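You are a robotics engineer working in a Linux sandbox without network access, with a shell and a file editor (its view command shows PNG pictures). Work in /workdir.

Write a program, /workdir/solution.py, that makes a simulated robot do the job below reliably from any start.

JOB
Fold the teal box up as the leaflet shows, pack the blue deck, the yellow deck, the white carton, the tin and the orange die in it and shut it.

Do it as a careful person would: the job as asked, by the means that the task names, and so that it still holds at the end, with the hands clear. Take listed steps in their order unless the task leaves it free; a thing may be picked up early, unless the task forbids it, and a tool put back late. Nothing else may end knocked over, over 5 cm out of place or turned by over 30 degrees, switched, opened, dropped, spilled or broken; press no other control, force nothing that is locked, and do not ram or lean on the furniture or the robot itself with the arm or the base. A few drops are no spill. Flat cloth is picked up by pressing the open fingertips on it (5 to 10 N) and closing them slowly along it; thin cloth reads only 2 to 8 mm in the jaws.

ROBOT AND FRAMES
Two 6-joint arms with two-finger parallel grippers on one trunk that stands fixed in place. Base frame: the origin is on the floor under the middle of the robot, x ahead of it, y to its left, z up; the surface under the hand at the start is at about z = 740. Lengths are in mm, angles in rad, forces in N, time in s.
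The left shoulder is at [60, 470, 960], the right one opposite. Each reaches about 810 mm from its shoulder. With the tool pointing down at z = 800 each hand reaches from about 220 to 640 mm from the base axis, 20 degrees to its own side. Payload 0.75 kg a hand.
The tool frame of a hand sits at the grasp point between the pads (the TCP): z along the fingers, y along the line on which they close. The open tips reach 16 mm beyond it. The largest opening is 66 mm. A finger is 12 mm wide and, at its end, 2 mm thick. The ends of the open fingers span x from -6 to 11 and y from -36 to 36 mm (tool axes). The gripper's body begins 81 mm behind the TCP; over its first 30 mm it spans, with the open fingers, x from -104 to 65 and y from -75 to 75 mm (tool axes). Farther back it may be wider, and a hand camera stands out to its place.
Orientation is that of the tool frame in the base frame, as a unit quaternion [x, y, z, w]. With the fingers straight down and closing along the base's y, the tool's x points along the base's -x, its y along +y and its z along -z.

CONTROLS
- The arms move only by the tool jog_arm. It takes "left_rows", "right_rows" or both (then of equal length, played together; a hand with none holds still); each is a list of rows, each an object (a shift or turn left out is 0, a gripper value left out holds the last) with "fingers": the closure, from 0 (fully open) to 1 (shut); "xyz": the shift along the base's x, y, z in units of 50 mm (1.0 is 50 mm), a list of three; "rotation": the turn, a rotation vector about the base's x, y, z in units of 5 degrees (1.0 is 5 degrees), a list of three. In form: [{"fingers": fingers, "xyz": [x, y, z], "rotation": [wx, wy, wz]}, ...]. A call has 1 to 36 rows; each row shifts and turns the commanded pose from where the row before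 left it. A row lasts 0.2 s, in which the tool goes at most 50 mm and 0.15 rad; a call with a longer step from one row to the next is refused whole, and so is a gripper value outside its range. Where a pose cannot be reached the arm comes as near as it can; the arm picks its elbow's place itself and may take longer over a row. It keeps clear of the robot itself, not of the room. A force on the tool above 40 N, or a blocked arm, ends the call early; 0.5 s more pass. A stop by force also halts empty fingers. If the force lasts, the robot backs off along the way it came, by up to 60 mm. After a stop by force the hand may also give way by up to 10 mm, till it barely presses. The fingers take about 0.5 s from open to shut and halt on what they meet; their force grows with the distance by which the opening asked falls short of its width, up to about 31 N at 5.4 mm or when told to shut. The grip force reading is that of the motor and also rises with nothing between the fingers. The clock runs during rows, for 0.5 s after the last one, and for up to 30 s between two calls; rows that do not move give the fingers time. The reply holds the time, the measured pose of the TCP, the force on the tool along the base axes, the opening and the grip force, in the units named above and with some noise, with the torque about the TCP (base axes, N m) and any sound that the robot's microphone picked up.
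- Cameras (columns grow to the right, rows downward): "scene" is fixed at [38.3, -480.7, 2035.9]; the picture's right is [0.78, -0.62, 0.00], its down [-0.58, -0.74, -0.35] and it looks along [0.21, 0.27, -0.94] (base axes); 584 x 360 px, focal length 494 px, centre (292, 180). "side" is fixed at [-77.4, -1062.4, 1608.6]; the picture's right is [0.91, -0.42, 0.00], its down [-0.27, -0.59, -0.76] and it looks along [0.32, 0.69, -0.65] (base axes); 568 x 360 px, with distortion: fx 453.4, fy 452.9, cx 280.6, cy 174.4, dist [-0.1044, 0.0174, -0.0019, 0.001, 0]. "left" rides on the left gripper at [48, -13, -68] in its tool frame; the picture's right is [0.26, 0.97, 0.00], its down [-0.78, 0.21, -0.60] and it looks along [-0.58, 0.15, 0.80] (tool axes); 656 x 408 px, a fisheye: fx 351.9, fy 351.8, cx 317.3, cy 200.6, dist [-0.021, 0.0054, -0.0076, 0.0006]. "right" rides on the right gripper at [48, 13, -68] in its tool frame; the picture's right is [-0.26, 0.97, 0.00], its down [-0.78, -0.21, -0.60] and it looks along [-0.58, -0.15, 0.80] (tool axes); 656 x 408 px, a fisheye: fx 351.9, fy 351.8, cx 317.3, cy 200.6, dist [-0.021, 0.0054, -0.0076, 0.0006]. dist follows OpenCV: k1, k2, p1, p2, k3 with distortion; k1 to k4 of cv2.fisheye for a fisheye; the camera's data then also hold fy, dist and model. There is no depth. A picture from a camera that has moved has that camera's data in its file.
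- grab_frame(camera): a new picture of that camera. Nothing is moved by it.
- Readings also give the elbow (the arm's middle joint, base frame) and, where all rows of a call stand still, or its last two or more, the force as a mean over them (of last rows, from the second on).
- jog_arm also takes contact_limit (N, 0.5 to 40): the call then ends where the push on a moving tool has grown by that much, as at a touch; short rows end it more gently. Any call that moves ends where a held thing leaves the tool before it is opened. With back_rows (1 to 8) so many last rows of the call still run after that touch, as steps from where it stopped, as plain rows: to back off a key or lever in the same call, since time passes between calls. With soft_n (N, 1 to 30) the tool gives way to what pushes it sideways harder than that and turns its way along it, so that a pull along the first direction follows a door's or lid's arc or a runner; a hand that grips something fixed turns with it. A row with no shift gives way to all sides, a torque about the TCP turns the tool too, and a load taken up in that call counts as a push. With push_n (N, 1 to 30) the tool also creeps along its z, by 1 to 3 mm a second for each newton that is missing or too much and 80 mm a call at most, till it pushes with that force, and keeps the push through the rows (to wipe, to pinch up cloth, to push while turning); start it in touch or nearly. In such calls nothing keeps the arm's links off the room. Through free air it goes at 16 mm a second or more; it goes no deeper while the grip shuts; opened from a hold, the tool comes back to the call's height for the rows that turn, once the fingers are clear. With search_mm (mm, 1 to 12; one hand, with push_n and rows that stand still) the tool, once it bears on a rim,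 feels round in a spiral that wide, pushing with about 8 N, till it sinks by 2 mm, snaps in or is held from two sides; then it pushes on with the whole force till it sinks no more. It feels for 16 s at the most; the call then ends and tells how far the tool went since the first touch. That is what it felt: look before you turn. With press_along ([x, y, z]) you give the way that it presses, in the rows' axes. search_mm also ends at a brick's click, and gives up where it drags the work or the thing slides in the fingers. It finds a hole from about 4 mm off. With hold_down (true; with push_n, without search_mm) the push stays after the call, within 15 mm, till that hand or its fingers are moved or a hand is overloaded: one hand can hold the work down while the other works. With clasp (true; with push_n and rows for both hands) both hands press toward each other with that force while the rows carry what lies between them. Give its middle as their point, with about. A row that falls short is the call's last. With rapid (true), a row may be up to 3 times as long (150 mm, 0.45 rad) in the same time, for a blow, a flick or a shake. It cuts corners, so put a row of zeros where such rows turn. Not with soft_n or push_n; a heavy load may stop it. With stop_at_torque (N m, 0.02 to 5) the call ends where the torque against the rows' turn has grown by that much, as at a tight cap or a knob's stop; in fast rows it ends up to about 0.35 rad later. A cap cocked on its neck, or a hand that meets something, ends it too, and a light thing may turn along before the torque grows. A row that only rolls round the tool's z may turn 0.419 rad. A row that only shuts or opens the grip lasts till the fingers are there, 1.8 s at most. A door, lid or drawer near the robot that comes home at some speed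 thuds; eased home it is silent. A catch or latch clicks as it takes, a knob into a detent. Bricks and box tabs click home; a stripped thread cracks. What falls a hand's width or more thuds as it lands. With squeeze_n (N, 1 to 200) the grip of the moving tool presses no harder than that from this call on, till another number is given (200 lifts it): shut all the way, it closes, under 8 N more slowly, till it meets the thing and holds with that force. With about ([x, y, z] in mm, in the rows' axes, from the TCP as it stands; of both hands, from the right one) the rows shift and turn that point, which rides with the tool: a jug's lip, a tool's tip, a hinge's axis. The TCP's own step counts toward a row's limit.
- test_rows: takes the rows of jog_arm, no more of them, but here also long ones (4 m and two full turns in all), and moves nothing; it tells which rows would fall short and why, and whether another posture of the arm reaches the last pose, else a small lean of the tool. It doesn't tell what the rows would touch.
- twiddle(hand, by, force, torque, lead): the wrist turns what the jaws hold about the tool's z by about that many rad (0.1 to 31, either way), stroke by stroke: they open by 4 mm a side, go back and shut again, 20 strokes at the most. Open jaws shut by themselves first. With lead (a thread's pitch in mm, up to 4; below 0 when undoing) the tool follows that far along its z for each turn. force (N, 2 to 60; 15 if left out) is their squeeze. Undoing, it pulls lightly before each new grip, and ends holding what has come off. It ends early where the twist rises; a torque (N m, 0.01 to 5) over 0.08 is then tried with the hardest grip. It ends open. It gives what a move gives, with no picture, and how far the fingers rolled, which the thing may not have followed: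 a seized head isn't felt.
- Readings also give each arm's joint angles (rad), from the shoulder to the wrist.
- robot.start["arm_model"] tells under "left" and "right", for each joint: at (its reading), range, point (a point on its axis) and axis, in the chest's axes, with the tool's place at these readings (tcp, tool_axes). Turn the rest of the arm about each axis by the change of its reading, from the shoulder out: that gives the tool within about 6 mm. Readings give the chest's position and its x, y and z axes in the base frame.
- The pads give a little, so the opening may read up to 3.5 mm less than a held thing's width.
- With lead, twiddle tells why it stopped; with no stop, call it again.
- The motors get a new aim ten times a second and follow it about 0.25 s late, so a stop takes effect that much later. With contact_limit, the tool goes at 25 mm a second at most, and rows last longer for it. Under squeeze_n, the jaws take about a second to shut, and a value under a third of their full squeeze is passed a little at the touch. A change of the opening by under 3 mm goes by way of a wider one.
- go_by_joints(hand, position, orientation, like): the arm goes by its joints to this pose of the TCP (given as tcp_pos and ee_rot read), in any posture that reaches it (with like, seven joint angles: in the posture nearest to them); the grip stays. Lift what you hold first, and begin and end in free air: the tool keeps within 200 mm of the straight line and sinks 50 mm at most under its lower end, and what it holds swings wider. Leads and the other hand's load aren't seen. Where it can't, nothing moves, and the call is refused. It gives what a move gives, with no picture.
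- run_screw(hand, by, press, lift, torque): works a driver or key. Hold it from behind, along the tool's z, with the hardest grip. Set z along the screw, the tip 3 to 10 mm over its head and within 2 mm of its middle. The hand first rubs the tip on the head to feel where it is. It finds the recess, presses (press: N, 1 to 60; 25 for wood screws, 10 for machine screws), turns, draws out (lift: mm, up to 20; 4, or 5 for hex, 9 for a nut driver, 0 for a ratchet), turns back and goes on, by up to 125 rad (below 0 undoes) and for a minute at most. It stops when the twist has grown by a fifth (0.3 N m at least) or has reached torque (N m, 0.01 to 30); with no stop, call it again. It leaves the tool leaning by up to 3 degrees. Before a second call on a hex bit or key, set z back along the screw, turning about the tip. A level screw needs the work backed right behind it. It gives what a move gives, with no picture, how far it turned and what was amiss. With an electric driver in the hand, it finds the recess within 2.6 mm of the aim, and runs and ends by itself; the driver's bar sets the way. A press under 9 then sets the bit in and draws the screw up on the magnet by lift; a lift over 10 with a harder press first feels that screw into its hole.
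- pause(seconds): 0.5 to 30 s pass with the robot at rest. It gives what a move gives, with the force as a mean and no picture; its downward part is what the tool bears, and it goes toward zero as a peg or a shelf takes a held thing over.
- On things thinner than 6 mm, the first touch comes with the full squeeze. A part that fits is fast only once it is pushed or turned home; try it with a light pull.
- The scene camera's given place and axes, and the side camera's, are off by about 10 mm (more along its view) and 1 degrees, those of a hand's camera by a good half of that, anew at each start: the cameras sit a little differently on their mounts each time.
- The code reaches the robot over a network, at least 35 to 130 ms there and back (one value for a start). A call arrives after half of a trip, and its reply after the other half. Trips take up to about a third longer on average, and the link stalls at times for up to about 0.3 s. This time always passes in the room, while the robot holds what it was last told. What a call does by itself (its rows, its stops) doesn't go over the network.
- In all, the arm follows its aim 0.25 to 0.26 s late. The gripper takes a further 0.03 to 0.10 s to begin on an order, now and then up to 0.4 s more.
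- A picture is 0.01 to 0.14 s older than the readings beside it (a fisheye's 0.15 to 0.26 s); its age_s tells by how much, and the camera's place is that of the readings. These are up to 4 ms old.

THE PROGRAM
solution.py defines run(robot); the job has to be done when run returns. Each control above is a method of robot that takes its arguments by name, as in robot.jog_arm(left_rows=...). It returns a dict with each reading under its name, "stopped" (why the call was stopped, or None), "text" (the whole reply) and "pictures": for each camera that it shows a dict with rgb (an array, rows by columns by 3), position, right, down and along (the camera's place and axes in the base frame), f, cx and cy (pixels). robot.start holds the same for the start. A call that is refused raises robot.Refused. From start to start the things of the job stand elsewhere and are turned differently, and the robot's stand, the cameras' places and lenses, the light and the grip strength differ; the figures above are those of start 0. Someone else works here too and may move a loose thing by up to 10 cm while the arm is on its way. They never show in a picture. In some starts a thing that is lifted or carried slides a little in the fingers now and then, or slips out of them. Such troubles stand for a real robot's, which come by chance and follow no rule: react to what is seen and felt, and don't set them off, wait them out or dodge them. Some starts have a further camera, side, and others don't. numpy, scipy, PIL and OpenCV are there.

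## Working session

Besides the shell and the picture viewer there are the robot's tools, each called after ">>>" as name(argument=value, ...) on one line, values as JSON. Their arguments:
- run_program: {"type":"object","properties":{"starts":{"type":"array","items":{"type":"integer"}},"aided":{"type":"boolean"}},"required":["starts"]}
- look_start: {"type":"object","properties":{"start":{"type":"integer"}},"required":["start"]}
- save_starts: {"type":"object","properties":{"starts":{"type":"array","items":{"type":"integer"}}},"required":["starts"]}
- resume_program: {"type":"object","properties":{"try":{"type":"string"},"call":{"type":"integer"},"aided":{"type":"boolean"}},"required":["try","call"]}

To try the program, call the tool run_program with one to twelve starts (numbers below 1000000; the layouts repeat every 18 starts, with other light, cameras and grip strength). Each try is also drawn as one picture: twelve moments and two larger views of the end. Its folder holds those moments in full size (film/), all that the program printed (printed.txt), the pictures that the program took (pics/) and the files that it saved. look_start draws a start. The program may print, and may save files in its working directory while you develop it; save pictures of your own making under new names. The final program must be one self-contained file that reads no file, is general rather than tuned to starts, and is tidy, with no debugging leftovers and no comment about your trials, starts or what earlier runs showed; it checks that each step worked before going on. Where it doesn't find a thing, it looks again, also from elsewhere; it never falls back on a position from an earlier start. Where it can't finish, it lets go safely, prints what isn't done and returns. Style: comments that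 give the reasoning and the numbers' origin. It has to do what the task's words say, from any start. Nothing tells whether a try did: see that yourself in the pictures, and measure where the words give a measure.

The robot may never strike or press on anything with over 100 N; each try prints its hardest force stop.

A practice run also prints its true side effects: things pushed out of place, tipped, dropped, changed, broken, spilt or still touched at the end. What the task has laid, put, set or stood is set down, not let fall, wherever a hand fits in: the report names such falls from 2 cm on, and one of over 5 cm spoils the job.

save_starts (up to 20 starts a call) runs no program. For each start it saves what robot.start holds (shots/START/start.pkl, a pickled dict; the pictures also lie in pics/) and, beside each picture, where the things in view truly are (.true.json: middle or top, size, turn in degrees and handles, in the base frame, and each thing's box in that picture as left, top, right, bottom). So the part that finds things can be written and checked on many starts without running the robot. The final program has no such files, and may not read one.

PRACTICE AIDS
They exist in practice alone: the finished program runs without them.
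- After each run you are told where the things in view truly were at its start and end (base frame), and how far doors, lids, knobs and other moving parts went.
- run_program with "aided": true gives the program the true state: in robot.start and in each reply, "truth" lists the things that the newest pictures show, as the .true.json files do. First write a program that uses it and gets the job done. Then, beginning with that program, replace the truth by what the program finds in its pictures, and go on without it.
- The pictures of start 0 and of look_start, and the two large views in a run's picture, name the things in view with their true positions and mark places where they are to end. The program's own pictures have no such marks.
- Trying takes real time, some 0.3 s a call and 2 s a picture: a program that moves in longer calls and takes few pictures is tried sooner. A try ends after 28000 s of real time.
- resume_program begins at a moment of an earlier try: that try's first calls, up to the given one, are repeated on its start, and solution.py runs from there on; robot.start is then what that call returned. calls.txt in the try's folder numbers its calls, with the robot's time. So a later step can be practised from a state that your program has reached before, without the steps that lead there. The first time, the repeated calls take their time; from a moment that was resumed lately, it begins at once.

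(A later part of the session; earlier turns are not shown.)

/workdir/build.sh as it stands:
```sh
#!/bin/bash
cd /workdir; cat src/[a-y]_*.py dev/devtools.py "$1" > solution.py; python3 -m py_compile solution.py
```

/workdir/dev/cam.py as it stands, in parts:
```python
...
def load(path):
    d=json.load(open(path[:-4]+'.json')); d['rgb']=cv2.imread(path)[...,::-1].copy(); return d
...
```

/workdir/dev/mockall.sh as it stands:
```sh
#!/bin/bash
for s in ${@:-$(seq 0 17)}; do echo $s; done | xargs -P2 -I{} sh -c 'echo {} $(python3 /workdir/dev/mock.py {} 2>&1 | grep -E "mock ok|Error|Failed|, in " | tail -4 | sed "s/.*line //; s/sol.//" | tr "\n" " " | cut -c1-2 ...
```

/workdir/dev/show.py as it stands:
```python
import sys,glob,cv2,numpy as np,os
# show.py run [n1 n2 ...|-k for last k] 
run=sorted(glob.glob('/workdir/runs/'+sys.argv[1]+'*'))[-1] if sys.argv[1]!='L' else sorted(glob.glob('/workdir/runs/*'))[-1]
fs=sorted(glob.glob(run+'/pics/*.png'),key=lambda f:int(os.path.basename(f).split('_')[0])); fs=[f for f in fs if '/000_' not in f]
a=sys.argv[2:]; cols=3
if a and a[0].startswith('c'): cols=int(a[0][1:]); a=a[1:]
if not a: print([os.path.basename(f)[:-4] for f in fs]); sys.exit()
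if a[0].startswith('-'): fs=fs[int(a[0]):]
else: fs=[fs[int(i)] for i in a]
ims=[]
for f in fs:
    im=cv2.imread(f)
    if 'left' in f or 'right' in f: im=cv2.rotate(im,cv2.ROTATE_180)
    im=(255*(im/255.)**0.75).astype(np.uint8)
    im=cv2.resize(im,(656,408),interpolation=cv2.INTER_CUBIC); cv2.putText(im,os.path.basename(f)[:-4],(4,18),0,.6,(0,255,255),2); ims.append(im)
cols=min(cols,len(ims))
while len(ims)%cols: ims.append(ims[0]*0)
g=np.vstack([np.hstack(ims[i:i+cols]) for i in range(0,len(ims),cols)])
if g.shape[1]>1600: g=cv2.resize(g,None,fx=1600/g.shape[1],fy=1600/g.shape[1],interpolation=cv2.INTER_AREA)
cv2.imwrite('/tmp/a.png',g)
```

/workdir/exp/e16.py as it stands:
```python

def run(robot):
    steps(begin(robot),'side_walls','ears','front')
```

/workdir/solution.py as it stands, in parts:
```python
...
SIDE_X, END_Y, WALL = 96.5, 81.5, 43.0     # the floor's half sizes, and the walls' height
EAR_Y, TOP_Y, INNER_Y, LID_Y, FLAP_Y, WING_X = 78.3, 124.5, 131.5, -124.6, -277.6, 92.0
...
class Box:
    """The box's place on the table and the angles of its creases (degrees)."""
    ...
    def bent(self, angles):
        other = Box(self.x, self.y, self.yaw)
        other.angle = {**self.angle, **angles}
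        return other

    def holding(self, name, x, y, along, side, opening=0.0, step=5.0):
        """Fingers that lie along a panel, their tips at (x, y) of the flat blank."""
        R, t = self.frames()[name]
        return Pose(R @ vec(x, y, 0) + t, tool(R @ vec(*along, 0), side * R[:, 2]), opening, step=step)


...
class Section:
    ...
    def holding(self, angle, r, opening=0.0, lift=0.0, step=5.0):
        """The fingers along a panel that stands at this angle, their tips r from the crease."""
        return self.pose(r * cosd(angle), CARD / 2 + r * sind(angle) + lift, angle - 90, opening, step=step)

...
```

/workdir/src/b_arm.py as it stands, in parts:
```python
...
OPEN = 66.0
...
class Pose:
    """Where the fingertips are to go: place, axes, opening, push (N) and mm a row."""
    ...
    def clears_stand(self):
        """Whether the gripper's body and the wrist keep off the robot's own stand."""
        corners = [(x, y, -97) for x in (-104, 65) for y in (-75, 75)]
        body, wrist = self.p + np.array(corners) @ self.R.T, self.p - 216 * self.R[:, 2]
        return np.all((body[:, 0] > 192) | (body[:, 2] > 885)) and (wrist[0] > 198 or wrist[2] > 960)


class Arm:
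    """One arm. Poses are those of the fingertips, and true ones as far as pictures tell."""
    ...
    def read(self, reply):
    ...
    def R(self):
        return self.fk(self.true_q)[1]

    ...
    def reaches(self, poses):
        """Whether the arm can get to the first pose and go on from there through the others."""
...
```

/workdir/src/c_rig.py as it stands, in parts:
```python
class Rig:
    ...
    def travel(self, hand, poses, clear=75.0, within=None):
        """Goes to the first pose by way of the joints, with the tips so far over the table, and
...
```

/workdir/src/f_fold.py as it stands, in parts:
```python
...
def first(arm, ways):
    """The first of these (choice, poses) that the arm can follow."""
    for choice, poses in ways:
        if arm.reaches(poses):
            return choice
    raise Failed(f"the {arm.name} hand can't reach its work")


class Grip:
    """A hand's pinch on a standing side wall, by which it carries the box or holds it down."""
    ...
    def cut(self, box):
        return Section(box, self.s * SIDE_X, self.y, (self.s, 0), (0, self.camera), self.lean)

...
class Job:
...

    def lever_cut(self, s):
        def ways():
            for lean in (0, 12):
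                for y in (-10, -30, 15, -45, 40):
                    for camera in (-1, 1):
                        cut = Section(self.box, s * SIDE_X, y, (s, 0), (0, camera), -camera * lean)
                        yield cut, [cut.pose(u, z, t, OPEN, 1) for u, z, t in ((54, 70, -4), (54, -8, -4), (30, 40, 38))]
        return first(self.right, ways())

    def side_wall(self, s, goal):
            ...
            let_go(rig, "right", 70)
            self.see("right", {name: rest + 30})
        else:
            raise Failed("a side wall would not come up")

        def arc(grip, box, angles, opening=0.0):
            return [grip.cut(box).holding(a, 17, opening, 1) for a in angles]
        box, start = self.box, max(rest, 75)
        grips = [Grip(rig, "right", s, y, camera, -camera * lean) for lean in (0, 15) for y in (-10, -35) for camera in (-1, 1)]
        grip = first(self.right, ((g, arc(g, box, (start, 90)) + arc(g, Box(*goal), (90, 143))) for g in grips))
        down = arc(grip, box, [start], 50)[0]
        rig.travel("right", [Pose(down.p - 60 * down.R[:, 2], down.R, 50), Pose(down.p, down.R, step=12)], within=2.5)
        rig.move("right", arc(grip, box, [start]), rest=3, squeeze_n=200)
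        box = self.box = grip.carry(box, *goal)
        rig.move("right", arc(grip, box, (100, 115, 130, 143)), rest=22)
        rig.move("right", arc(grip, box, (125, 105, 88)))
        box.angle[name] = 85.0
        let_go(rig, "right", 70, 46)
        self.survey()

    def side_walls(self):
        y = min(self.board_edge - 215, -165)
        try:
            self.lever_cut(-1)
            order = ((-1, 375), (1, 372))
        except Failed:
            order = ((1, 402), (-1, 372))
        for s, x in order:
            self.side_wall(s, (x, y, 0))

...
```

```bash
cd /workdir; python3 - <<'E'
import re
s=open('src/b_arm.py').read()
s=s.replace("corners = [(x, y, -97) for x in (-104, 65) for y in (-75, 75)]","corners = [(x, y * s, -97) for x, y in ((-104, 20), (-40, 75), (10, 75), (65, 25)) for s in (-1, 1)]")
s=s.replace("(body[:, 0] > 192)","(body[:, 0] > 186)")
open('src/b_arm.py','w').write(s)
E
./build.sh exp/e16.py
cat > dev/reach.py <<'E'
import sys,pickle,runpy,numpy as np
G=runpy.run_path('/workdir/solution.py'); globals().update(G['run'].__globals__)
st=pickle.load(open('/workdir/shots/0/start.pkl','rb'))
L,Rr=Arm('left',st),Arm('right',st)
def rmap(f,xs,ys):
    print('     '+' '.join('%5d'%y for y in ys))
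    for x in xs: print('%4d '%x+' '.join('%5s'%f(x,y) for y in ys))
E
cat > /tmp/r1.py <<'E'
exec(open('/workdir/dev/reach.py').read())
def f(x,y):
    o=''
    box=Box(x,y,0)
    for s,end in ((1,1),(1,-1),(-1,-1),(-1,1)):
        name=f"{'front' if end > 0 else 'back'} ear{s}"
        def pose(side, angle, up=17):
            wall = np.interp(angle, (30, 90), (89, 82))
            return box.bent({name: angle, f"side{s}": wall}).holding(name, s * (SIDE_X + up), end * (EAR_Y + 32), (-s, 0), side)
        o+=str(sum(k2 for k,k2 in ((1,1),(-1,2)) if Rr.reaches([pose(k,0,70)]+[pose(k,a) for a in np.linspace(0,140,5)])))
    return o
rmap(f,range(360,441,10),range(-280,-120,20))
E
python3 /tmp/r1.py
```

```text
      -280  -260  -240  -220  -200  -180  -160  -140
 360  2112  2112  2112  2112  2112  2112  2112  2112
 370  2112  2112  2112  2112  2112  2112  2112  0112
 380  2112  2112  2112  2112  2112  2132  2132  0132
 390  2112  2112  2112  2112  2112  2112  0132  0132
 400  2112  2112  2112  2112  2112  2112  0112  0132
 410  2112  2112  2112  2112  2112  0112  0112  0112
 420  2112  2112  2112  2112  2112  0112  0112  0112
 430  2112  2112  2112  2112  0112  0112  0112  0112
 440  2112  2112  2112  0112  0112  0112  0112  0112
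```

```bash
cd /workdir; python3 - <<'E'
s=open('src/f_fold.py').read()
s=s.replace("y = min(self.board_edge - 215, -165)\n","y = min(self.board_edge - 215, -175)\n")
s=s.replace("order = ((-1, 375), (1, 372))","order = ((-1, 378), (1, 382))").replace("order = ((1, 402), (-1, 372))","order = ((1, 402), (-1, 382))")
open('src/f_fold.py','w').write(s)
E
./build.sh exp/e16.py; dev/mockall.sh; python3 dev/mock.py 12 v 2>&1 | tail -22 | cut -c1-200
```

```text
0 mock ok
1 mock ok
2 mock ok
3 mock ok
4 355, in move 250, in plan raise Failed(f"the {self.name} arm can't reach {to.p.round()}") Failed: the right arm can't reach [ 369. -103. 755.]
5 355, in move 250, in plan raise Failed(f"the {self.name} arm can't reach {to.p.round()}") Failed: the left arm can't reach [ 323. -197. 768.]
6 mock ok
7 mock ok
8 mock ok
9 mock ok
10 mock ok
11 mock ok
12 mock ok
13 845, in side_wall 781, in first raise Failed(f"the {arm.name} hand can't reach its work") Failed: the right hand can't reach its work
14 845, in side_wall 781, in first raise Failed(f"the {arm.name} hand can't reach its work") Failed: the right hand can't reach its work
15 845, in side_wall 781, in first raise Failed(f"the {arm.name} hand can't reach its work") Failed: the right hand can't reach its work
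16 mock ok
17 mock ok
meet-7 r57:-7/10 r91:-7/10 

. b5 r21:-7/10 r31:-7/10 r32:-7/10 r28:-7/10 
meet-7 r57:-7/10 r91:-7/10 

== side_walls 70




== ears 103









== front 130
```

```bash
cd /workdir; cat > /tmp/r2.py <<'E'
exec(open('/workdir/dev/reach.py').read())
for bx,goal,s in (((342,-179,25),(402,-175,0),1),((361,-93,-22),(402,-175,0),1),((357,-189,-35),(402,-175,0),1),((361,-93,-22),(378,-175,0),-1),((440,-49,18),(378,-175,0),-1),((440,-49,18),(402,-175,0),1)):
    box=Box(*bx); print(bx,s)
    for lean in (0,15,-15):
      for y in (-10,-35,20):
        o=[]
        for cam in (-1,1):
            g=Grip(None,'right',s,y,cam,-cam*lean)
            arc=lambda b,A:[g.cut(b).holding(a,17,0,1) for a in A]
            o.append([int(Rr.reaches(p)) for p in (arc(box,(75,90)),arc(Box(*goal),(90,143)),arc(box,(75,90))+arc(Box(*goal),(90,143)))])
        print('  ',lean,y,o)
E
python3 /tmp/r2.py
```

```text
(342, -179, 25) 1
   0 -10 [[1, 1, 1], [1, 0, 0]]
   0 -35 [[1, 1, 1], [1, 0, 0]]
   0 20 [[1, 1, 1], [1, 0, 0]]
   15 -10 [[1, 1, 1], [1, 0, 0]]
   15 -35 [[1, 1, 1], [1, 0, 0]]
   15 20 [[1, 1, 1], [1, 0, 0]]
   -15 -10 [[1, 1, 1], [1, 0, 0]]
   -15 -35 [[1, 1, 1], [1, 0, 0]]
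   -15 20 [[1, 1, 1], [1, 0, 0]]
(361, -93, -22) 1
   0 -10 [[1, 1, 1], [1, 0, 0]]
   0 -35 [[1, 1, 1], [1, 0, 0]]
   0 20 [[1, 1, 1], [1, 0, 0]]
   15 -10 [[1, 1, 1], [1, 0, 0]]
   15 -35 [[1, 1, 1], [1, 0, 0]]
   15 20 [[1, 1, 1], [1, 0, 0]]
   -15 -10 [[1, 1, 1], [1, 0, 0]]
   -15 -35 [[1, 1, 1], [1, 0, 0]]
   -15 20 [[0, 1, 0], [0, 0, 0]]
(357, -189, -35) 1
   0 -10 [[1, 1, 1], [1, 0, 0]]
   0 -35 [[1, 1, 1], [1, 0, 0]]
   0 20 [[1, 1, 1], [1, 0, 0]]
   15 -10 [[1, 1, 1], [1, 0, 0]]
   15 -35 [[1, 1, 1], [1, 0, 0]]
   15 20 [[1, 1, 1], [1, 0, 0]]
   -15 -10 [[1, 1, 1], [1, 0, 0]]
   -15 -35 [[1, 1, 1], [1, 0, 0]]
   -15 20 [[1, 1, 1], [1, 0, 0]]
(361, -93, -22) -1
   0 -10 [[0, 1, 0], [0, 1, 0]]
   0 -35 [[0, 1, 0], [0, 1, 0]]
   0 20 [[0, 1, 0], [0, 1, 0]]
   15 -10 [[0, 1, 0], [0, 1, 0]]
   15 -35 [[0, 1, 0], [0, 1, 0]]
   15 20 [[0, 1, 0], [0, 1, 0]]
   -15 -10 [[0, 1, 0], [0, 1, 0]]
   -15 -35 [[0, 1, 0], [0, 1, 0]]
   -15 20 [[1, 1, 1], [0, 1, 0]]
(440, -49, 18) -1
   0 -10 [[1, 1, 1], [1, 1, 1]]
   0 -35 [[1, 1, 1], [1, 1, 1]]
   0 20 [[1, 1, 1], [1, 1, 1]]
   15 -10 [[1, 1, 1], [1, 1, 1]]
   15 -35 [[1, 1, 1], [1, 1, 1]]
   15 20 [[1, 1, 1], [1, 1, 1]]
   -15 -10 [[1, 1, 1], [1, 1, 1]]
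   -15 -35 [[1, 1, 1], [1, 1, 1]]
   -15 20 [[1, 1, 1], [1, 1, 1]]
(440, -49, 18) 1
   0 -10 [[0, 1, 0], [0, 0, 0]]
   0 -35 [[0, 1, 0], [0, 0, 0]]
   0 20 [[0, 1, 0], [0, 0, 0]]
   15 -10 [[0, 1, 0], [0, 0, 0]]
   15 -35 [[0, 1, 0], [0, 0, 0]]
   15 20 [[0, 1, 0], [0, 0, 0]]
   -15 -10 [[0, 1, 0], [0, 0, 0]]
   -15 -35 [[0, 1, 0], [0, 0, 0]]
   -15 20 [[0, 1, 0], [0, 0, 0]]
```

```bash
cd /workdir; python3 - <<'E'
s=open('src/f_fold.py').read()
s=s.replace("""            self.lever_cut(-1)
            order = ((-1, 378), (1, 382))
        except Failed:
            order = ((1, 402), (-1, 382))
""","""            self.lever_cut(1)
            order = ((1, 402), (-1, 382))
        except Failed:
            order = ((-1, 378), (1, 382))
""")
open('src/f_fold.py','w').write(s)
E
./build.sh exp/e16.py; dev/mockall.sh; python3 dev/mock.py 4 2>&1 | tail -22 | cut -c1-200
```

```text
0 mock ok
1 mock ok
2 mock ok
3 mock ok
4 355, in move 250, in plan raise Failed(f"the {self.name} arm can't reach {to.p.round()}") Failed: the right arm can't reach [ 369. -103. 755.]
5 355, in move 250, in plan raise Failed(f"the {self.name} arm can't reach {to.p.round()}") Failed: the left arm can't reach [ 323. -197. 768.]
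6 mock ok
7 mock ok
8 847, in side_wall 383, in travel raise Failed(f"the {hand} arm can't reach {first.p.round()}") Failed: the right arm can't reach [ 523. -150. 816.]
9 847, in side_wall 383, in travel raise Failed(f"the {hand} arm can't reach {first.p.round()}") Failed: the right arm can't reach [ 513. -157. 817.]
10 mock ok
11 mock ok
12 mock ok
13 mock ok
14 mock ok
15 mock ok
16 mock ok
17 mock ok
    getattr(job,n)(); save(job.rig,n,job=job)
    ~~~~~~~~~~~~~~^^
  File "/workdir/solution.py", line 864, in side_walls
    self.side_wall(s, (x, y, 0))
    ~~~~~~~~~~~~~~^^^^^^^^^^^^^^
  File "/workdir/solution.py", line 833, in side_wall
    lever.turn_over(rest)
    ~~~~~~~~~~~~~~~^^^^^^
  File "/workdir/solution.py", line 764, in turn_over
    self.rock(rest, range(18, 39, 4), 3.5)
    ~~~~~~~~~^^^^^^^^^^^^^^^^^^^^^^^^^^^^^
  File "/workdir/solution.py", line 727, in rock
    self.move(poses, squeeze_n=squeeze)
    ~~~~~~~~~^^^^^^^^^^^^^^^^^^^^^^^^^^
  File "/workdir/solution.py", line 677, in move
    if self.rig.move(self.hand, poses, begin=self.last, rest=rest, **options):
       ~~~~~~~~~~~~~^^^^^^^^^^^^^^^^^^^^^^^^^^^^^^^^^^^^^^^^^^^^^^^^^^^^^^^^^
  File "/workdir/solution.py", line 355, in move
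    steps = self.arms[hand].plan(poses, begin)
  File "/workdir/solution.py", line 250, in plan
    raise Failed(f"the {self.name} arm can't reach {to.p.round()}")
sol.Failed: the right arm can't reach [ 369. -103.  755.]
```

```bash
cd /workdir; python3 - <<'E'
s=open('src/f_fold.py').read()
s=s.replace("""            for lean in (0, 12):
                for y in (-10, -30, 15, -45, 40):""","""            for lean in (0, 12, 20):
                for y in (-10, -30, 15, -45, 40):""")
s=s.replace("""                        yield cut, [cut.pose(u, z, t, OPEN, 1) for u, z, t in ((54, 70, -4), (54, -8, -4), (30, 40, 38))]""",
"""                        yield cut, [cut.pose(54, 70, -4, OPEN, 1), cut.pose(54, -8, -4, OPEN, 1), cut.pose(-34, 0, 38, 30, -1)]""")
s=s.replace("""        grip = first(self.right, ((g, arc(g, box, (start, 90)) + arc(g, Box(*goal), (90, 143))) for g in grips))
        down = arc(grip, box, [start], 50)[0]
        rig.travel("right", [Pose(down.p - 60 * down.R[:, 2], down.R, 50), Pose(down.p, down.R, step=12)], within=2.5)
""","""        grip = first(self.right, ((g, [g.cut(box).holding(start, 75)] + arc(g, box, (start, 90)) + arc(g, Box(*goal), (90, 143))) for g in grips))
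        cut = grip.cut(box)
        rig.travel("right", [cut.holding(start, 70, 50, step=30), cut.holding(start, 17, 50, 1, 12)], within=2.5)
""")
s=s.replace("for lean in (0, 15) for y in (-10, -35) for camera","for lean in (0, 15, 25) for y in (-10, -35) for camera")
s=s.replace("""    def lever_cut(self, s):
        def ways():""","""    def lever_cut(self, s, leans=(0, 12, 20)):
        def ways():""").replace("for lean in (0, 12, 20):","for lean in leans:")
s=s.replace("self.lever_cut(1)\n","self.lever_cut(1, [0])\n")
open('src/f_fold.py','w').write(s)
E
./build.sh exp/e16.py; dev/mockall.sh
```

```text
0 mock ok
1 mock ok
2 mock ok
3 mock ok
4 355, in move 250, in plan raise Failed(f"the {self.name} arm can't reach {to.p.round()}") Failed: the right arm can't reach [ 386. -113. 749.]
5 355, in move 250, in plan raise Failed(f"the {self.name} arm can't reach {to.p.round()}") Failed: the left arm can't reach [ 323. -197. 768.]
6 mock ok
7 mock ok
8 mock ok
9 mock ok
10 mock ok
11 mock ok
12 mock ok
13 mock ok
14 mock ok
15 mock ok
16 mock ok
17 mock ok
```

>>> run_program(starts=[2,7,9,0], aided=true)

```text
start 2: the program ran to its end; ended at 444 s after 165 calls; force stops 1, the hardest at 40 N; side effects: none; picture: runs/040_start2/film.png
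truly, at the start (base frame, mm): teal box middle [419.0, -180.0, 741.0], turned 177.0 degrees; blue deck middle [484.0, 151.0, 758.0], turned -87.0 degrees; teal box inside top [418.0, -182.0, 743.0], turned 177.0 degrees; yellow deck middle [483.0, 55.0, 758.0], turned -94.0 degrees; white carton middle [383.0, 56.0, 762.0], turned -85.0 degrees; tin middle [384.0, 152.0, 761.0], turned -90.0 degrees; orange die middle [293.0, 104.0, 761.0], turned -76.0 degrees; red parts board middle [388.0, 104.0, 744.0], turned -90.0 degrees; teal box right side middle [301.0, -174.0, 741.0], turned to 0.0 degrees (shut 90.0, open 0.0); teal box inner wall middle [427.0, -28.0, 741.0], turned to 0.0 degrees (shut 90.0, open 0.0); teal box right front ear middle [306.0, -69.0, 741.0], turned to -0.0 degrees (shut 90.0, open 0.0); teal box wall top middle [425.0, -52.0, 741.0], turned to -0.0 degrees (shut 90.0, open 0.0); teal box front wall middle [424.0, -77.0, 741.0], turned to -0.0 degrees (shut 90.0, open 0.0); teal box right back ear middle [295.0, -276.0, 741.0], turned to 0.0 degrees (shut 90.0, open 0.0); teal box back wall middle [413.0, -283.0, 741.0], turned to -0.0 degrees (shut 90.0, open 0.0); teal box left side middle [537.0, -187.0, 741.0], turned to 0.0 degrees (shut 90.0, open 0.0)
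truly, at the end (base frame, mm): teal box middle [417.0, -114.0, 741.0], turned 179.0 degrees; blue deck middle [484.0, 151.0, 758.0], turned -87.0 degrees; teal box inside top [417.0, -116.0, 743.0], turned 179.0 degrees; yellow deck middle [483.0, 55.0, 758.0], turned -94.0 degrees; white carton middle [383.0, 56.0, 762.0], turned -85.0 degrees; tin middle [384.0, 152.0, 761.0], turned -90.0 degrees; orange die middle [293.0, 104.0, 761.0], turned -76.0 degrees; teal box right front ear middle [345.0, -30.0, 767.0], turned to 80.8 degrees (shut 90.0, open 0.0); teal box right back ear middle [336.0, -202.0, 766.0], turned to 61.6 degrees (shut 90.0, open 0.0); teal box right side middle [317.0, -112.0, 763.0], turned to 80.6 degrees (shut 90.0, open 0.0); teal box inner wall middle [419.0, -6.0, 799.0], turned to 1.4 degrees (shut 90.0, open 0.0); teal box wall top middle [419.0, -2.0, 775.0], turned to 55.0 degrees (shut 90.0, open 0.0); teal box front wall middle [419.0, -17.0, 757.0], turned to 44.1 degrees (shut 90.0, open 0.0); teal box back wall middle [415.0, -217.0, 742.0], turned to 0.1 degrees (shut 90.0, open 0.0); red parts board middle [388.0, 104.0, 744.0], turned -90.0 degrees; teal box left front ear middle [492.0, -32.0, 766.0], turned to 78.5 degrees (shut 90.0, open 0.0)
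truly, parts that move: teal box right side turns from 90 (shut) to 0 (open) degrees: 0 at the start, 0 to 138.2 on the way, 80.6 at the end; teal box inner wall turns from 90 (shut) to 0 (open) degrees: 0 at the start, -0.2 to 13.3 on the way, 1.4 at the end; teal box right front ear turns from 90 (shut) to 0 (open) degrees: -0 at the start, -5.3 to 138.8 on the way, 80.8 at the end; teal box wall top turns from 90 (shut) to 0 (open) degrees: -0 at the start, -0.3 to 95.3 on the way, 55 at the end; teal box front wall turns from 90 (shut) to 0 (open) degrees: -0 at the start, -0 to 91.5 on the way, 44.1 at the end; teal box right back ear turns from 90 (shut) to 0 (open) degrees: 0 at the start, -5.5 to 132.5 on the way, 61.6 at the end; teal box back wall turns from 90 (shut) to 0 (open) degrees: -0 at the start, -1.5 to 2.4 on the way, 0.1 at the end; teal box left side turns from 90 (shut) to 0 (open) degrees: 0 at the start, 0 to 140.9 on the way, 80.9 at the end
. . . b16 r24:-7/0 r39:-1/7 r52:-0/7 r59:1/6 [36r 104,-16,74 o66 F0,0,-1 | 407,-181 -4 s+=23]
meet1 r53:-0/7 r92:-9/0 [48r 101,-13,70 o65 F0,1,-1 | 404,-182 -5 s+=74]
[57r 1,-40,146 o66 F4,2,0 | 403,-213 0 s+=82]
. . b15 r25:-1/8 r43:-1/7   !! 70 stopped in row 2 (right hand): the force on the tool passed its limit at 40 N (the reading []
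slipped [72r -107,-11,85 o66 F0,0,-2 | 405,-208 0 s-=18]
meet-2 r58:-1/6 [82r -104,-3,80 o65 F0,0,-2 | 409,-205 0 s-=26]
meet-3 r55:0/6 r91:-8/0 [94r -103,-6,80 o64 F-1,1,-2 | 417,-202 0 s-=70]
[102r -3,-41,153 o66 F-3,-2,0 | 382,-208 1 s-=80]
== side_walls 102
[111r 74,80,76 o30 F0,0,-2 | 397,-225 11 fe+=75]
[119r 70,-83,76 o30 F1,0,-2 | 429,-187 -12 be+=64]
[127r -74,-87,79 o30 F-1,0,-2 | 418,-179 -6 be-=77]
[135r -77,85,72 o30 F0,0,-2 | 415,-182 -7 fe-=81]
== ears 135
[141r -96,-38,47 o2 F2,1,-3 | 377,-219 -1 t8 be-=66]
[146l -50,132,24 o66 F-2,9,1 | 380,-225 -2 t8]
[149l -55,97,75 o66 F-4,7,1 | 375,-230 -2 s-=90 I=7 fe-=86 T=8 F=43 be-=63]
[153l -53,80,79 o33 F3,-2,-3 | 377,-113 -2 I=3 fe-=89 T=3 F=77 fe+=86]
[155l -53,34,60 o33 F-4,10,7 | 378,-114 -3 I=13 fe-=110 T=64 F=92 fe+=102]
[157l -54,56,44 o31 F-2,5,10 | 378,-114 -3 I=7 fe-=89 T=95 F=78 fe+=90]
[159l -54,61,39 o0 F1,-4,11 | 378,-114 -3 fe-=99 F=90 be-=58]
[161l -57,75,88 o40 F1,-5,-1 | 376,-109 -1 I=2 fe-=87 T=55 F=52 be-=53 fe+=81]
[165r -82,-36,106 o47 F1,0,-3 | 417,-114 -1 s-=81 fe-=81 F=44 be-=62 fe+=78]
== front 165

start 7: the program ran to its end; ended at 336 s after 121 calls; force stops 1, the hardest at 40 N; side effects: none; picture: runs/040_start7/film.png
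truly, at the start (base frame, mm): teal box middle [459.0, -159.0, 741.0], turned -173.0 degrees; blue deck middle [506.0, 202.0, 758.0], turned -86.0 degrees; teal box inside top [459.0, -161.0, 743.0], turned -173.0 degrees; yellow deck middle [507.0, 106.0, 758.0], turned -93.0 degrees; white carton middle [407.0, 104.0, 762.0], turned -84.0 degrees; tin middle [406.0, 200.0, 761.0], turned -89.0 degrees; orange die middle [316.0, 151.0, 761.0], turned -75.0 degrees; teal box right side middle [342.0, -173.0, 741.0], turned to 0.0 degrees (shut 90.0, open 0.0); teal box right front ear middle [330.0, -68.0, 741.0], turned to -0.0 degrees (shut 90.0, open 0.0); teal box front wall middle [447.0, -56.0, 741.0], turned to -0.0 degrees (shut 90.0, open 0.0); red parts board middle [411.0, 153.0, 744.0], turned -89.0 degrees; teal box right back ear middle [354.0, -275.0, 741.0], turned to 0.0 degrees (shut 90.0, open 0.0); teal box wall top middle [444.0, -32.0, 741.0], turned to -0.0 degrees (shut 90.0, open 0.0); teal box inner wall middle [441.0, -8.0, 741.0], turned to 0.0 degrees (shut 90.0, open 0.0); teal box back wall middle [471.0, -262.0, 741.0], turned to -0.0 degrees (shut 90.0, open 0.0); teal box left side middle [577.0, -145.0, 741.0], turned to 0.0 degrees (shut 90.0, open 0.0)
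truly, at the end (base frame, mm): teal box middle [300.0, -172.0, 742.0], turned 176.0 degrees; blue deck middle [506.0, 202.0, 758.0], turned -86.0 degrees; teal box inside top [300.0, -173.0, 743.0], turned 176.0 degrees; yellow deck middle [507.0, 106.0, 758.0], turned -93.0 degrees; white carton middle [407.0, 104.0, 762.0], turned -84.0 degrees; tin middle [406.0, 200.0, 761.0], turned -89.0 degrees; orange die middle [316.0, 151.0, 761.0], turned -75.0 degrees; teal box left back ear middle [408.0, -283.0, 751.0], turned to 1.0 degrees (shut 90.0, open 0.0); teal box back wall middle [292.0, -275.0, 741.0], turned to -0.0 degrees (shut 90.0, open 0.0); teal box left side middle [416.0, -181.0, 750.0], turned to 24.5 degrees (shut 90.0, open 0.0); teal box left lid wing middle [393.0, -384.0, 742.0], turned to 0.7 degrees (shut 90.0, open 0.0); teal box lid middle [285.0, -372.0, 741.0], turned to 0.0 degrees (shut 90.0, open 0.0); teal box right back ear middle [192.0, -266.0, 763.0], turned to -1.3 degrees (shut 90.0, open 0.0); teal box right side middle [200.0, -164.0, 763.0], turned to 80.3 degrees (shut 90.0, open 0.0); teal box left front ear middle [424.0, -76.0, 751.0], turned to 0.4 degrees (shut 90.0, open 0.0); teal box front wall middle [308.0, -69.0, 742.0], turned to 0.4 degrees (shut 90.0, open 0.0)
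truly, parts that move: teal box right side turns from 90 (shut) to 0 (open) degrees: 0 at the start, 0 to 139.5 on the way, 80.3 at the end; teal box right front ear turns from 90 (shut) to 0 (open) degrees: -0 at the start, -7.1 to 0.6 on the way, -1 at the end; teal box front wall turns from 90 (shut) to 0 (open) degrees: -0 at the start, -0 to 0.6 on the way, 0.4 at the end; teal box right back ear turns from 90 (shut) to 0 (open) degrees: 0 at the start, -7.4 to 0.3 on the way, -1.3 at the end; teal box wall top turns from 90 (shut) to 0 (open) degrees: -0 at the start, -0.1 to -0 on the way, -0.1 at the end; teal box inner wall turns from 90 (shut) to 0 (open) degrees: 0 at the start, 0 to 0 on the way, -0 at the end; teal box back wall turns from 90 (shut) to 0 (open) degrees: -0 at the start, -0.7 to 1.8 on the way, -0 at the end; teal box left side turns from 90 (shut) to 0 (open) degrees: 0 at the start, 0 to 61.9 on the way, 24.5 at the end
. . b14 r25:-5/0 r39:-4/0   !! 28 stopped in row 2 (right hand): the force on the tool passed its limit at 40 N (the reading []
slipped [30r -108,-13,82 o66 F0,0,-2 | 464,-154 7]
. . . b16 r24:-1/6 r43:-1/8 r53:-1/5 r59:-1/10 [50r -106,-5,76 o65 F0,0,-2 | 474,-145 8 s-=25]
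meet-2 r54:-0/5 r90:-8/1 [58r -101,-9,77 o64 F-1,0,-2 | 487,-143 7 s-=71]
[66r 0,-40,153 o66 F-3,-3,0 | 378,-172 0 s-=81]
. . . . b15 r23:-0/6 r40:-1/5 r49:-0/6 r54:-1/6 [83r 101,-13,72 o66 F0,0,-2 | 364,-172 -3 s+=23]
meet-2 r51:-3/7   !! 89 stopped in row 11 (right hand): the held thing left the tool; the commanded pose is now th []
slipped   !! 90 stopped in row 1 (right hand): the held thing left the tool; the commanded pose is now the []
[91r 89,-11,16 o38 F0,0,4 | 344,-174 -4 s+=61]
  !! 96 stopped in row 6 (right hand): the held thing left the tool; the commanded pose is now the []
[102r -3,-39,153 o66 F3,2,-1 | 300,-172 -4 s+=24]
== side_walls 102
[113r 73,84,79 o30 F-1,-1,-2 | 300,-172 -4]
[121r 72,-83,78 o30 F0,-1,-3 | 300,-172 -4]
FAILED the right hand can't reach its work

start 9: the program ran to its end; ended at 568 s after 201 calls; force stops 1, the hardest at 40 N; side effects: none; picture: runs/040_start9/film.png
truly, at the start (base frame, mm): teal box middle [399.0, -183.0, 741.0], turned -162.0 degrees; blue deck middle [493.0, 206.0, 758.0], turned -87.0 degrees; teal box inside top [399.0, -184.0, 743.0], turned -162.0 degrees; yellow deck middle [493.0, 110.0, 758.0], turned -94.0 degrees; white carton middle [393.0, 110.0, 762.0], turned -85.0 degrees; tin middle [393.0, 206.0, 761.0], turned -90.0 degrees; orange die middle [303.0, 158.0, 761.0], turned -76.0 degrees; red parts board middle [398.0, 158.0, 744.0], turned -90.0 degrees; teal box right front ear middle [255.0, -118.0, 741.0], turned to -0.0 degrees (shut 90.0, open 0.0); teal box inner wall middle [353.0, -37.0, 741.0], turned to 0.0 degrees (shut 90.0, open 0.0); teal box wall top middle [360.0, -60.0, 741.0], turned to -0.0 degrees (shut 90.0, open 0.0); teal box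 front wall middle [368.0, -84.0, 741.0], turned to -0.0 degrees (shut 90.0, open 0.0); red t-shirt middle [640.0, 374.0, 776.0]; teal box right side middle [286.0, -218.0, 741.0], turned to 0.0 degrees (shut 90.0, open 0.0); white wash tub middle [648.0, 378.0, 762.0], turned 90.0 degrees; teal box left front ear middle [480.0, -47.0, 741.0], turned to -0.0 degrees (shut 90.0, open 0.0)
truly, at the end (base frame, mm): teal box middle [408.0, -110.0, 742.0], turned 180.0 degrees; blue deck middle [493.0, 206.0, 758.0], turned -87.0 degrees; teal box inside top [408.0, -111.0, 743.0], turned 180.0 degrees; yellow deck middle [493.0, 110.0, 758.0], turned -94.0 degrees; white carton middle [393.0, 110.0, 762.0], turned -85.0 degrees; tin middle [393.0, 206.0, 761.0], turned -90.0 degrees; orange die middle [303.0, 158.0, 761.0], turned -76.0 degrees; teal box right front ear middle [336.0, -27.0, 767.0], turned to 81.0 degrees (shut 90.0, open 0.0); teal box right back ear middle [330.0, -199.0, 766.0], turned to 62.6 degrees (shut 90.0, open 0.0); teal box inner wall middle [409.0, -7.0, 798.0], turned to 1.5 degrees (shut 90.0, open 0.0); teal box right side middle [309.0, -109.0, 763.0], turned to 81.6 degrees (shut 90.0, open 0.0); teal box wall top middle [409.0, 1.0, 775.0], turned to 63.9 degrees (shut 90.0, open 0.0); teal box front wall middle [409.0, -13.0, 757.0], turned to 45.1 degrees (shut 90.0, open 0.0); teal box back wall middle [408.0, -213.0, 742.0], turned to -0.0 degrees (shut 90.0, open 0.0); teal box left front ear middle [483.0, -25.0, 767.0], turned to 76.3 degrees (shut 90.0, open 0.0); teal box right lid wing middle [299.0, -313.0, 742.0], turned to 0.4 degrees (shut 90.0, open 0.0)
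truly, parts that move: teal box right front ear turns from 90 (shut) to 0 (open) degrees: -0 at the start, -7.6 to 138.9 on the way, 81 at the end; teal box inner wall turns from 90 (shut) to 0 (open) degrees: 0 at the start, 0 to 12.8 on the way, 1.5 at the end; teal box wall top turns from 90 (shut) to 0 (open) degrees: -0 at the start, -0 to 106.8 on the way, 63.9 at the end; teal box front wall turns from 90 (shut) to 0 (open) degrees: -0 at the start, -0 to 91.5 on the way, 45.1 at the end; teal box right side turns from 90 (shut) to 0 (open) degrees: 0 at the start, 0 to 139.7 on the way, 81.6 at the end; teal box left front ear turns from 90 (shut) to 0 (open) degrees: -0 at the start, -10 to 126.1 on the way, 76.3 at the end; teal box right back ear turns from 90 (shut) to 0 (open) degrees: 0 at the start, -7.9 to 120 on the way, 62.6 at the end; teal box right lid wing turns from 90 (shut) to 0 (open) degrees: 0 at the start, 0 to 0.5 on the way, 0.4 at the end
. . . . b18 r24:-8/0 r40:-8/0 r40:-5/0 r40:-8/0 [37r 100,-12,75 o66 F-1,0,-2 | 390,-188 17]
. . . b14 r24:-1/7 r40:-1/5 r48:-2/5 r51:-3/8 [57r 104,-20,75 o66 F0,0,-3 | 373,-199 16 s+=21]
meet-1 r49:-0/6 r85:-6/3 [67r 103,-17,75 o66 F0,0,-2 | 349,-210 16 s+=34]
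meet-3 r64:-7/0 r96:-8/0 [76r 103,-12,76 o65 F-1,0,-2 | 342,-214 16 s+=70]
[88r 3,-38,153 o66 F3,3,0 | 409,-178 0 s+=82]
. . . . . b12 slipped [99r -106,-9,77 o66 F0,-1,-3 | 407,-178 0]
. . b18 r26:-1/6 r46:-1/8   !! 112 stopped in row 2 (right hand): the force on the tool passed its limit at 40 N (the reading []
slipped [114r -106,-10,83 o66 F-1,0,-2 | 407,-172 1 s-=20]
meet-0 r48:0/4 r84:-9/0 [126r -99,-7,78 o65 F0,0,-3 | 414,-170 0 s-=71]
[135r 1,-43,155 o66 F-3,-2,0 | 384,-176 0 s-=81]
== side_walls 135
[147r 73,85,76 o30 F-1,0,-2 | 416,-203 20 fe+=66]
[155r 72,-86,77 o30 F-1,0,-2 | 445,-163 -2 be+=65]
[163r -74,-80,81 o30 F0,0,-2 | 412,-134 17 be-=68]
[171r -77,85,77 o30 F0,0,-3 | 414,-139 16 fe-=81]
== ears 171
[177r -102,-32,49 o2 F2,0,-3 | 373,-164 0 t8]
[182l -51,128,25 o66 F-1,4,1 | 372,-165 0 t8]
[185l -53,100,72 o66 F-2,5,-2 | 371,-166 0 fe-=87 I=5 T=7 F=46 s-=90 fe+=72]
[189l -53,81,78 o32 F2,-1,-1 | 376,-99 -1 T=4 F=79 fe+=86]
[191l -50,36,61 o32 F-3,10,6 | 376,-99 -2 fe-=110 I=13 T=67 F=92 fe+=104]
[193l -53,59,46 o32 F-4,8,16 | 376,-99 -1 fe-=102 I=9 T=106 F=48]
[195l -53,66,46 o12 F-2,1,18 | 377,-99 -2 fe-=128 F=52 fe+=126]
[197l -55,78,88 o40 F3,-5,-2 | 377,-99 -2 fe-=86 I=2 T=64 F=45 fe+=76 be-=65]
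[201r -99,-33,99 o46 F0,0,-2 | 408,-110 0 fe-=81 s-=82]
== front 201

start 0: the program ran to its end; ended at 457 s after 156 calls; force stops 1, the hardest at 40 N; side effects: none; picture: runs/040_start0/film.png
truly, at the start (base frame, mm): teal box middle [360.0, -231.0, 741.0], turned -180.0 degrees; blue deck middle [529.0, 149.0, 758.0], turned -88.0 degrees; teal box inside top [360.0, -233.0, 743.0], turned -180.0 degrees; yellow deck middle [528.0, 53.0, 758.0], turned -95.0 degrees; white carton middle [428.0, 54.0, 762.0], turned -86.0 degrees; tin middle [429.0, 150.0, 761.0], turned -91.0 degrees; orange die middle [338.0, 103.0, 761.0], turned -77.0 degrees; teal box front wall middle [360.0, -128.0, 741.0], turned to -0.0 degrees (shut 90.0, open 0.0); teal box wall top middle [360.0, -103.0, 741.0], turned to -0.0 degrees (shut 90.0, open 0.0); teal box inner wall middle [360.0, -79.0, 741.0], turned to 0.0 degrees (shut 90.0, open 0.0); teal box right front ear middle [242.0, -126.0, 741.0], turned to -0.0 degrees (shut 90.0, open 0.0); red parts board middle [433.0, 102.0, 744.0], turned -91.0 degrees; teal box right side middle [242.0, -232.0, 741.0], turned to 0.0 degrees (shut 90.0, open 0.0); teal box left front ear middle [478.0, -126.0, 741.0], turned to -0.0 degrees (shut 90.0, open 0.0); teal box left side middle [478.0, -231.0, 741.0], turned to 0.0 degrees (shut 90.0, open 0.0); teal box back wall middle [360.0, -335.0, 741.0], turned to -0.0 degrees (shut 90.0, open 0.0)
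truly, at the end (base frame, mm): teal box middle [413.0, -120.0, 742.0], turned -178.0 degrees; blue deck middle [529.0, 149.0, 758.0], turned -88.0 degrees; teal box inside top [413.0, -122.0, 743.0], turned -178.0 degrees; yellow deck middle [528.0, 53.0, 758.0], turned -95.0 degrees; white carton middle [428.0, 54.0, 762.0], turned -86.0 degrees; tin middle [429.0, 150.0, 761.0], turned -91.0 degrees; orange die middle [338.0, 103.0, 761.0], turned -77.0 degrees; teal box right back ear middle [336.0, -214.0, 766.0], turned to 56.2 degrees (shut 90.0, open 0.0); teal box right front ear middle [338.0, -40.0, 767.0], turned to 80.3 degrees (shut 90.0, open 0.0); teal box right side middle [313.0, -123.0, 763.0], turned to 81.4 degrees (shut 90.0, open 0.0); teal box inner wall middle [410.0, -19.0, 802.0], turned to 7.0 degrees (shut 90.0, open 0.0); teal box wall top middle [410.0, -12.0, 779.0], turned to 49.1 degrees (shut 90.0, open 0.0); teal box front wall middle [410.0, -25.0, 758.0], turned to 51.2 degrees (shut 90.0, open 0.0); teal box back wall middle [416.0, -224.0, 742.0], turned to -0.2 degrees (shut 90.0, open 0.0); teal box right lid wing middle [311.0, -327.0, 742.0], turned to 0.1 degrees (shut 90.0, open 0.0); teal box left front ear middle [485.0, -35.0, 767.0], turned to 79.6 degrees (shut 90.0, open 0.0)
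truly, parts that move: teal box front wall turns from 90 (shut) to 0 (open) degrees: -0 at the start, -1.7 to 91.6 on the way, 51.2 at the end; teal box wall top turns from 90 (shut) to 0 (open) degrees: -0 at the start, -0.3 to 84.9 on the way, 49.1 at the end; teal box inner wall turns from 90 (shut) to 0 (open) degrees: 0 at the start, 0 to 20.2 on the way, 7 at the end; teal box right front ear turns from 90 (shut) to 0 (open) degrees: -0 at the start, -7.1 to 133.1 on the way, 80.3 at the end; teal box right side turns from 90 (shut) to 0 (open) degrees: 0 at the start, 0 to 139.5 on the way, 81.4 at the end; teal box left front ear turns from 90 (shut) to 0 (open) degrees: -0 at the start, -8.6 to 135.2 on the way, 79.6 at the end; teal box left side turns from 90 (shut) to 0 (open) degrees: 0 at the start, 0 to 140.2 on the way, 80.4 at the end; teal box back wall turns from 90 (shut) to 0 (open) degrees: -0 at the start, -1 to 2.6 on the way, -0.2 at the end
. . . . b16 r24:-4/0 r38:-1/5 r49:-0/6 r55:0/6 [34r 102,-16,72 o66 F0,0,-2 | 345,-233 -2 s+=22]
meet-4 r50:-0/5 r84:-4/2   !! 39 stopped in row 11 (right hand): the held thing left the tool; the commanded pose is now th []
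slipped [41r 82,-16,76 o66 F1,0,-2 | 316,-236 -2 s+=58]
[51r 1,-42,152 o66 F4,2,0 | 406,-221 1 s+=80]
. . b14 r24:-1/5 r42:-1/5   !! 61 stopped in row 2 (right hand): the force on the tool passed its limit at 40 N (the reading []
slipped [63r -108,-14,84 o66 F0,0,-2 | 409,-219 1 s-=15]
meet-2 r55:-0/8 r63:1/4 [72r -102,-18,78 o66 F-1,0,-2 | 415,-220 1 s-=27]
meet-2 r56:1/4 r94:-10/0 [80r -99,-16,75 o64 F0,0,-2 | 421,-223 1 s-=72]
[89r -5,-51,154 o66 F-2,-2,-1 | 379,-218 0 s-=81]
== side_walls 89
[99r 74,85,77 o30 F0,0,-2 | 385,-223 3 fe+=79]
[107r 76,-83,76 o30 F0,0,-2 | 433,-192 -23 be+=59]
[116r -74,-81,79 o30 F0,0,-2 | 409,-152 -1 be-=65]
[125r -74,86,75 o30 F2,1,-1 | 410,-162 -7 t2 fe-=78]
== ears 125
[131r -107,-38,45 o2 F2,1,-3 | 364,-222 0 t8]
[137l -47,134,24 o66 F-2,8,1 | 366,-229 -1 t8]
  !! 138  ["right hand out of reach, approached as far as the arm can: row 8 (row 8: the arm would meet the robot's body; short by 3.0 mm and 0.0 rad)"]
[140l -56,99,76 o66 F-4,8,1 | 352,-235 -4 F=43 T=9 I=7 fe-=86 s-=90]
[144l -53,83,78 o32 F2,-2,-2 | 380,-116 1 F=79 T=3 I=3 fe-=89 fe+=86 be-=56]
[146l -54,35,60 o32 F-2,9,5 | 380,-117 0 F=92 T=59 I=20 fe-=111 fe+=101]
[148l -54,57,46 o32 F-3,3,10 | 380,-117 0 T=73 I=15 fe-=92]
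[150l -51,69,44 o0 F-3,2,16 | 381,-120 -1 T=85 I=10 fe+=98]
[152l -58,79,88 o40 F2,-5,-1 | 381,-120 -1 F=52 T=49 I=7 fe-=86 fe+=80]
[156r -84,-57,89 o46 F0,0,-3 | 413,-120 2 fe-=80 s-=81]
== front 156
```

```bash
cd /workdir; python3 dev/show.py 040_start2 -9; ls runs/040_start2 runs/040_start2/film | head -40
```

```text
runs/040_start2:
calls.txt
ck_ears.pkl
ck_front.pkl
ck_side_walls.pkl
film
film.png
log.pkl
pics
printed.txt
solution.py

runs/040_start2/film:
00_0s.png
01_28s.png
02_48s.png
03_77s.png
04_103s.png
05_125s.png
06_156s.png
07_187s.png
08_234s.png
09_304s.png
10_363s.png
11_444s.png
```

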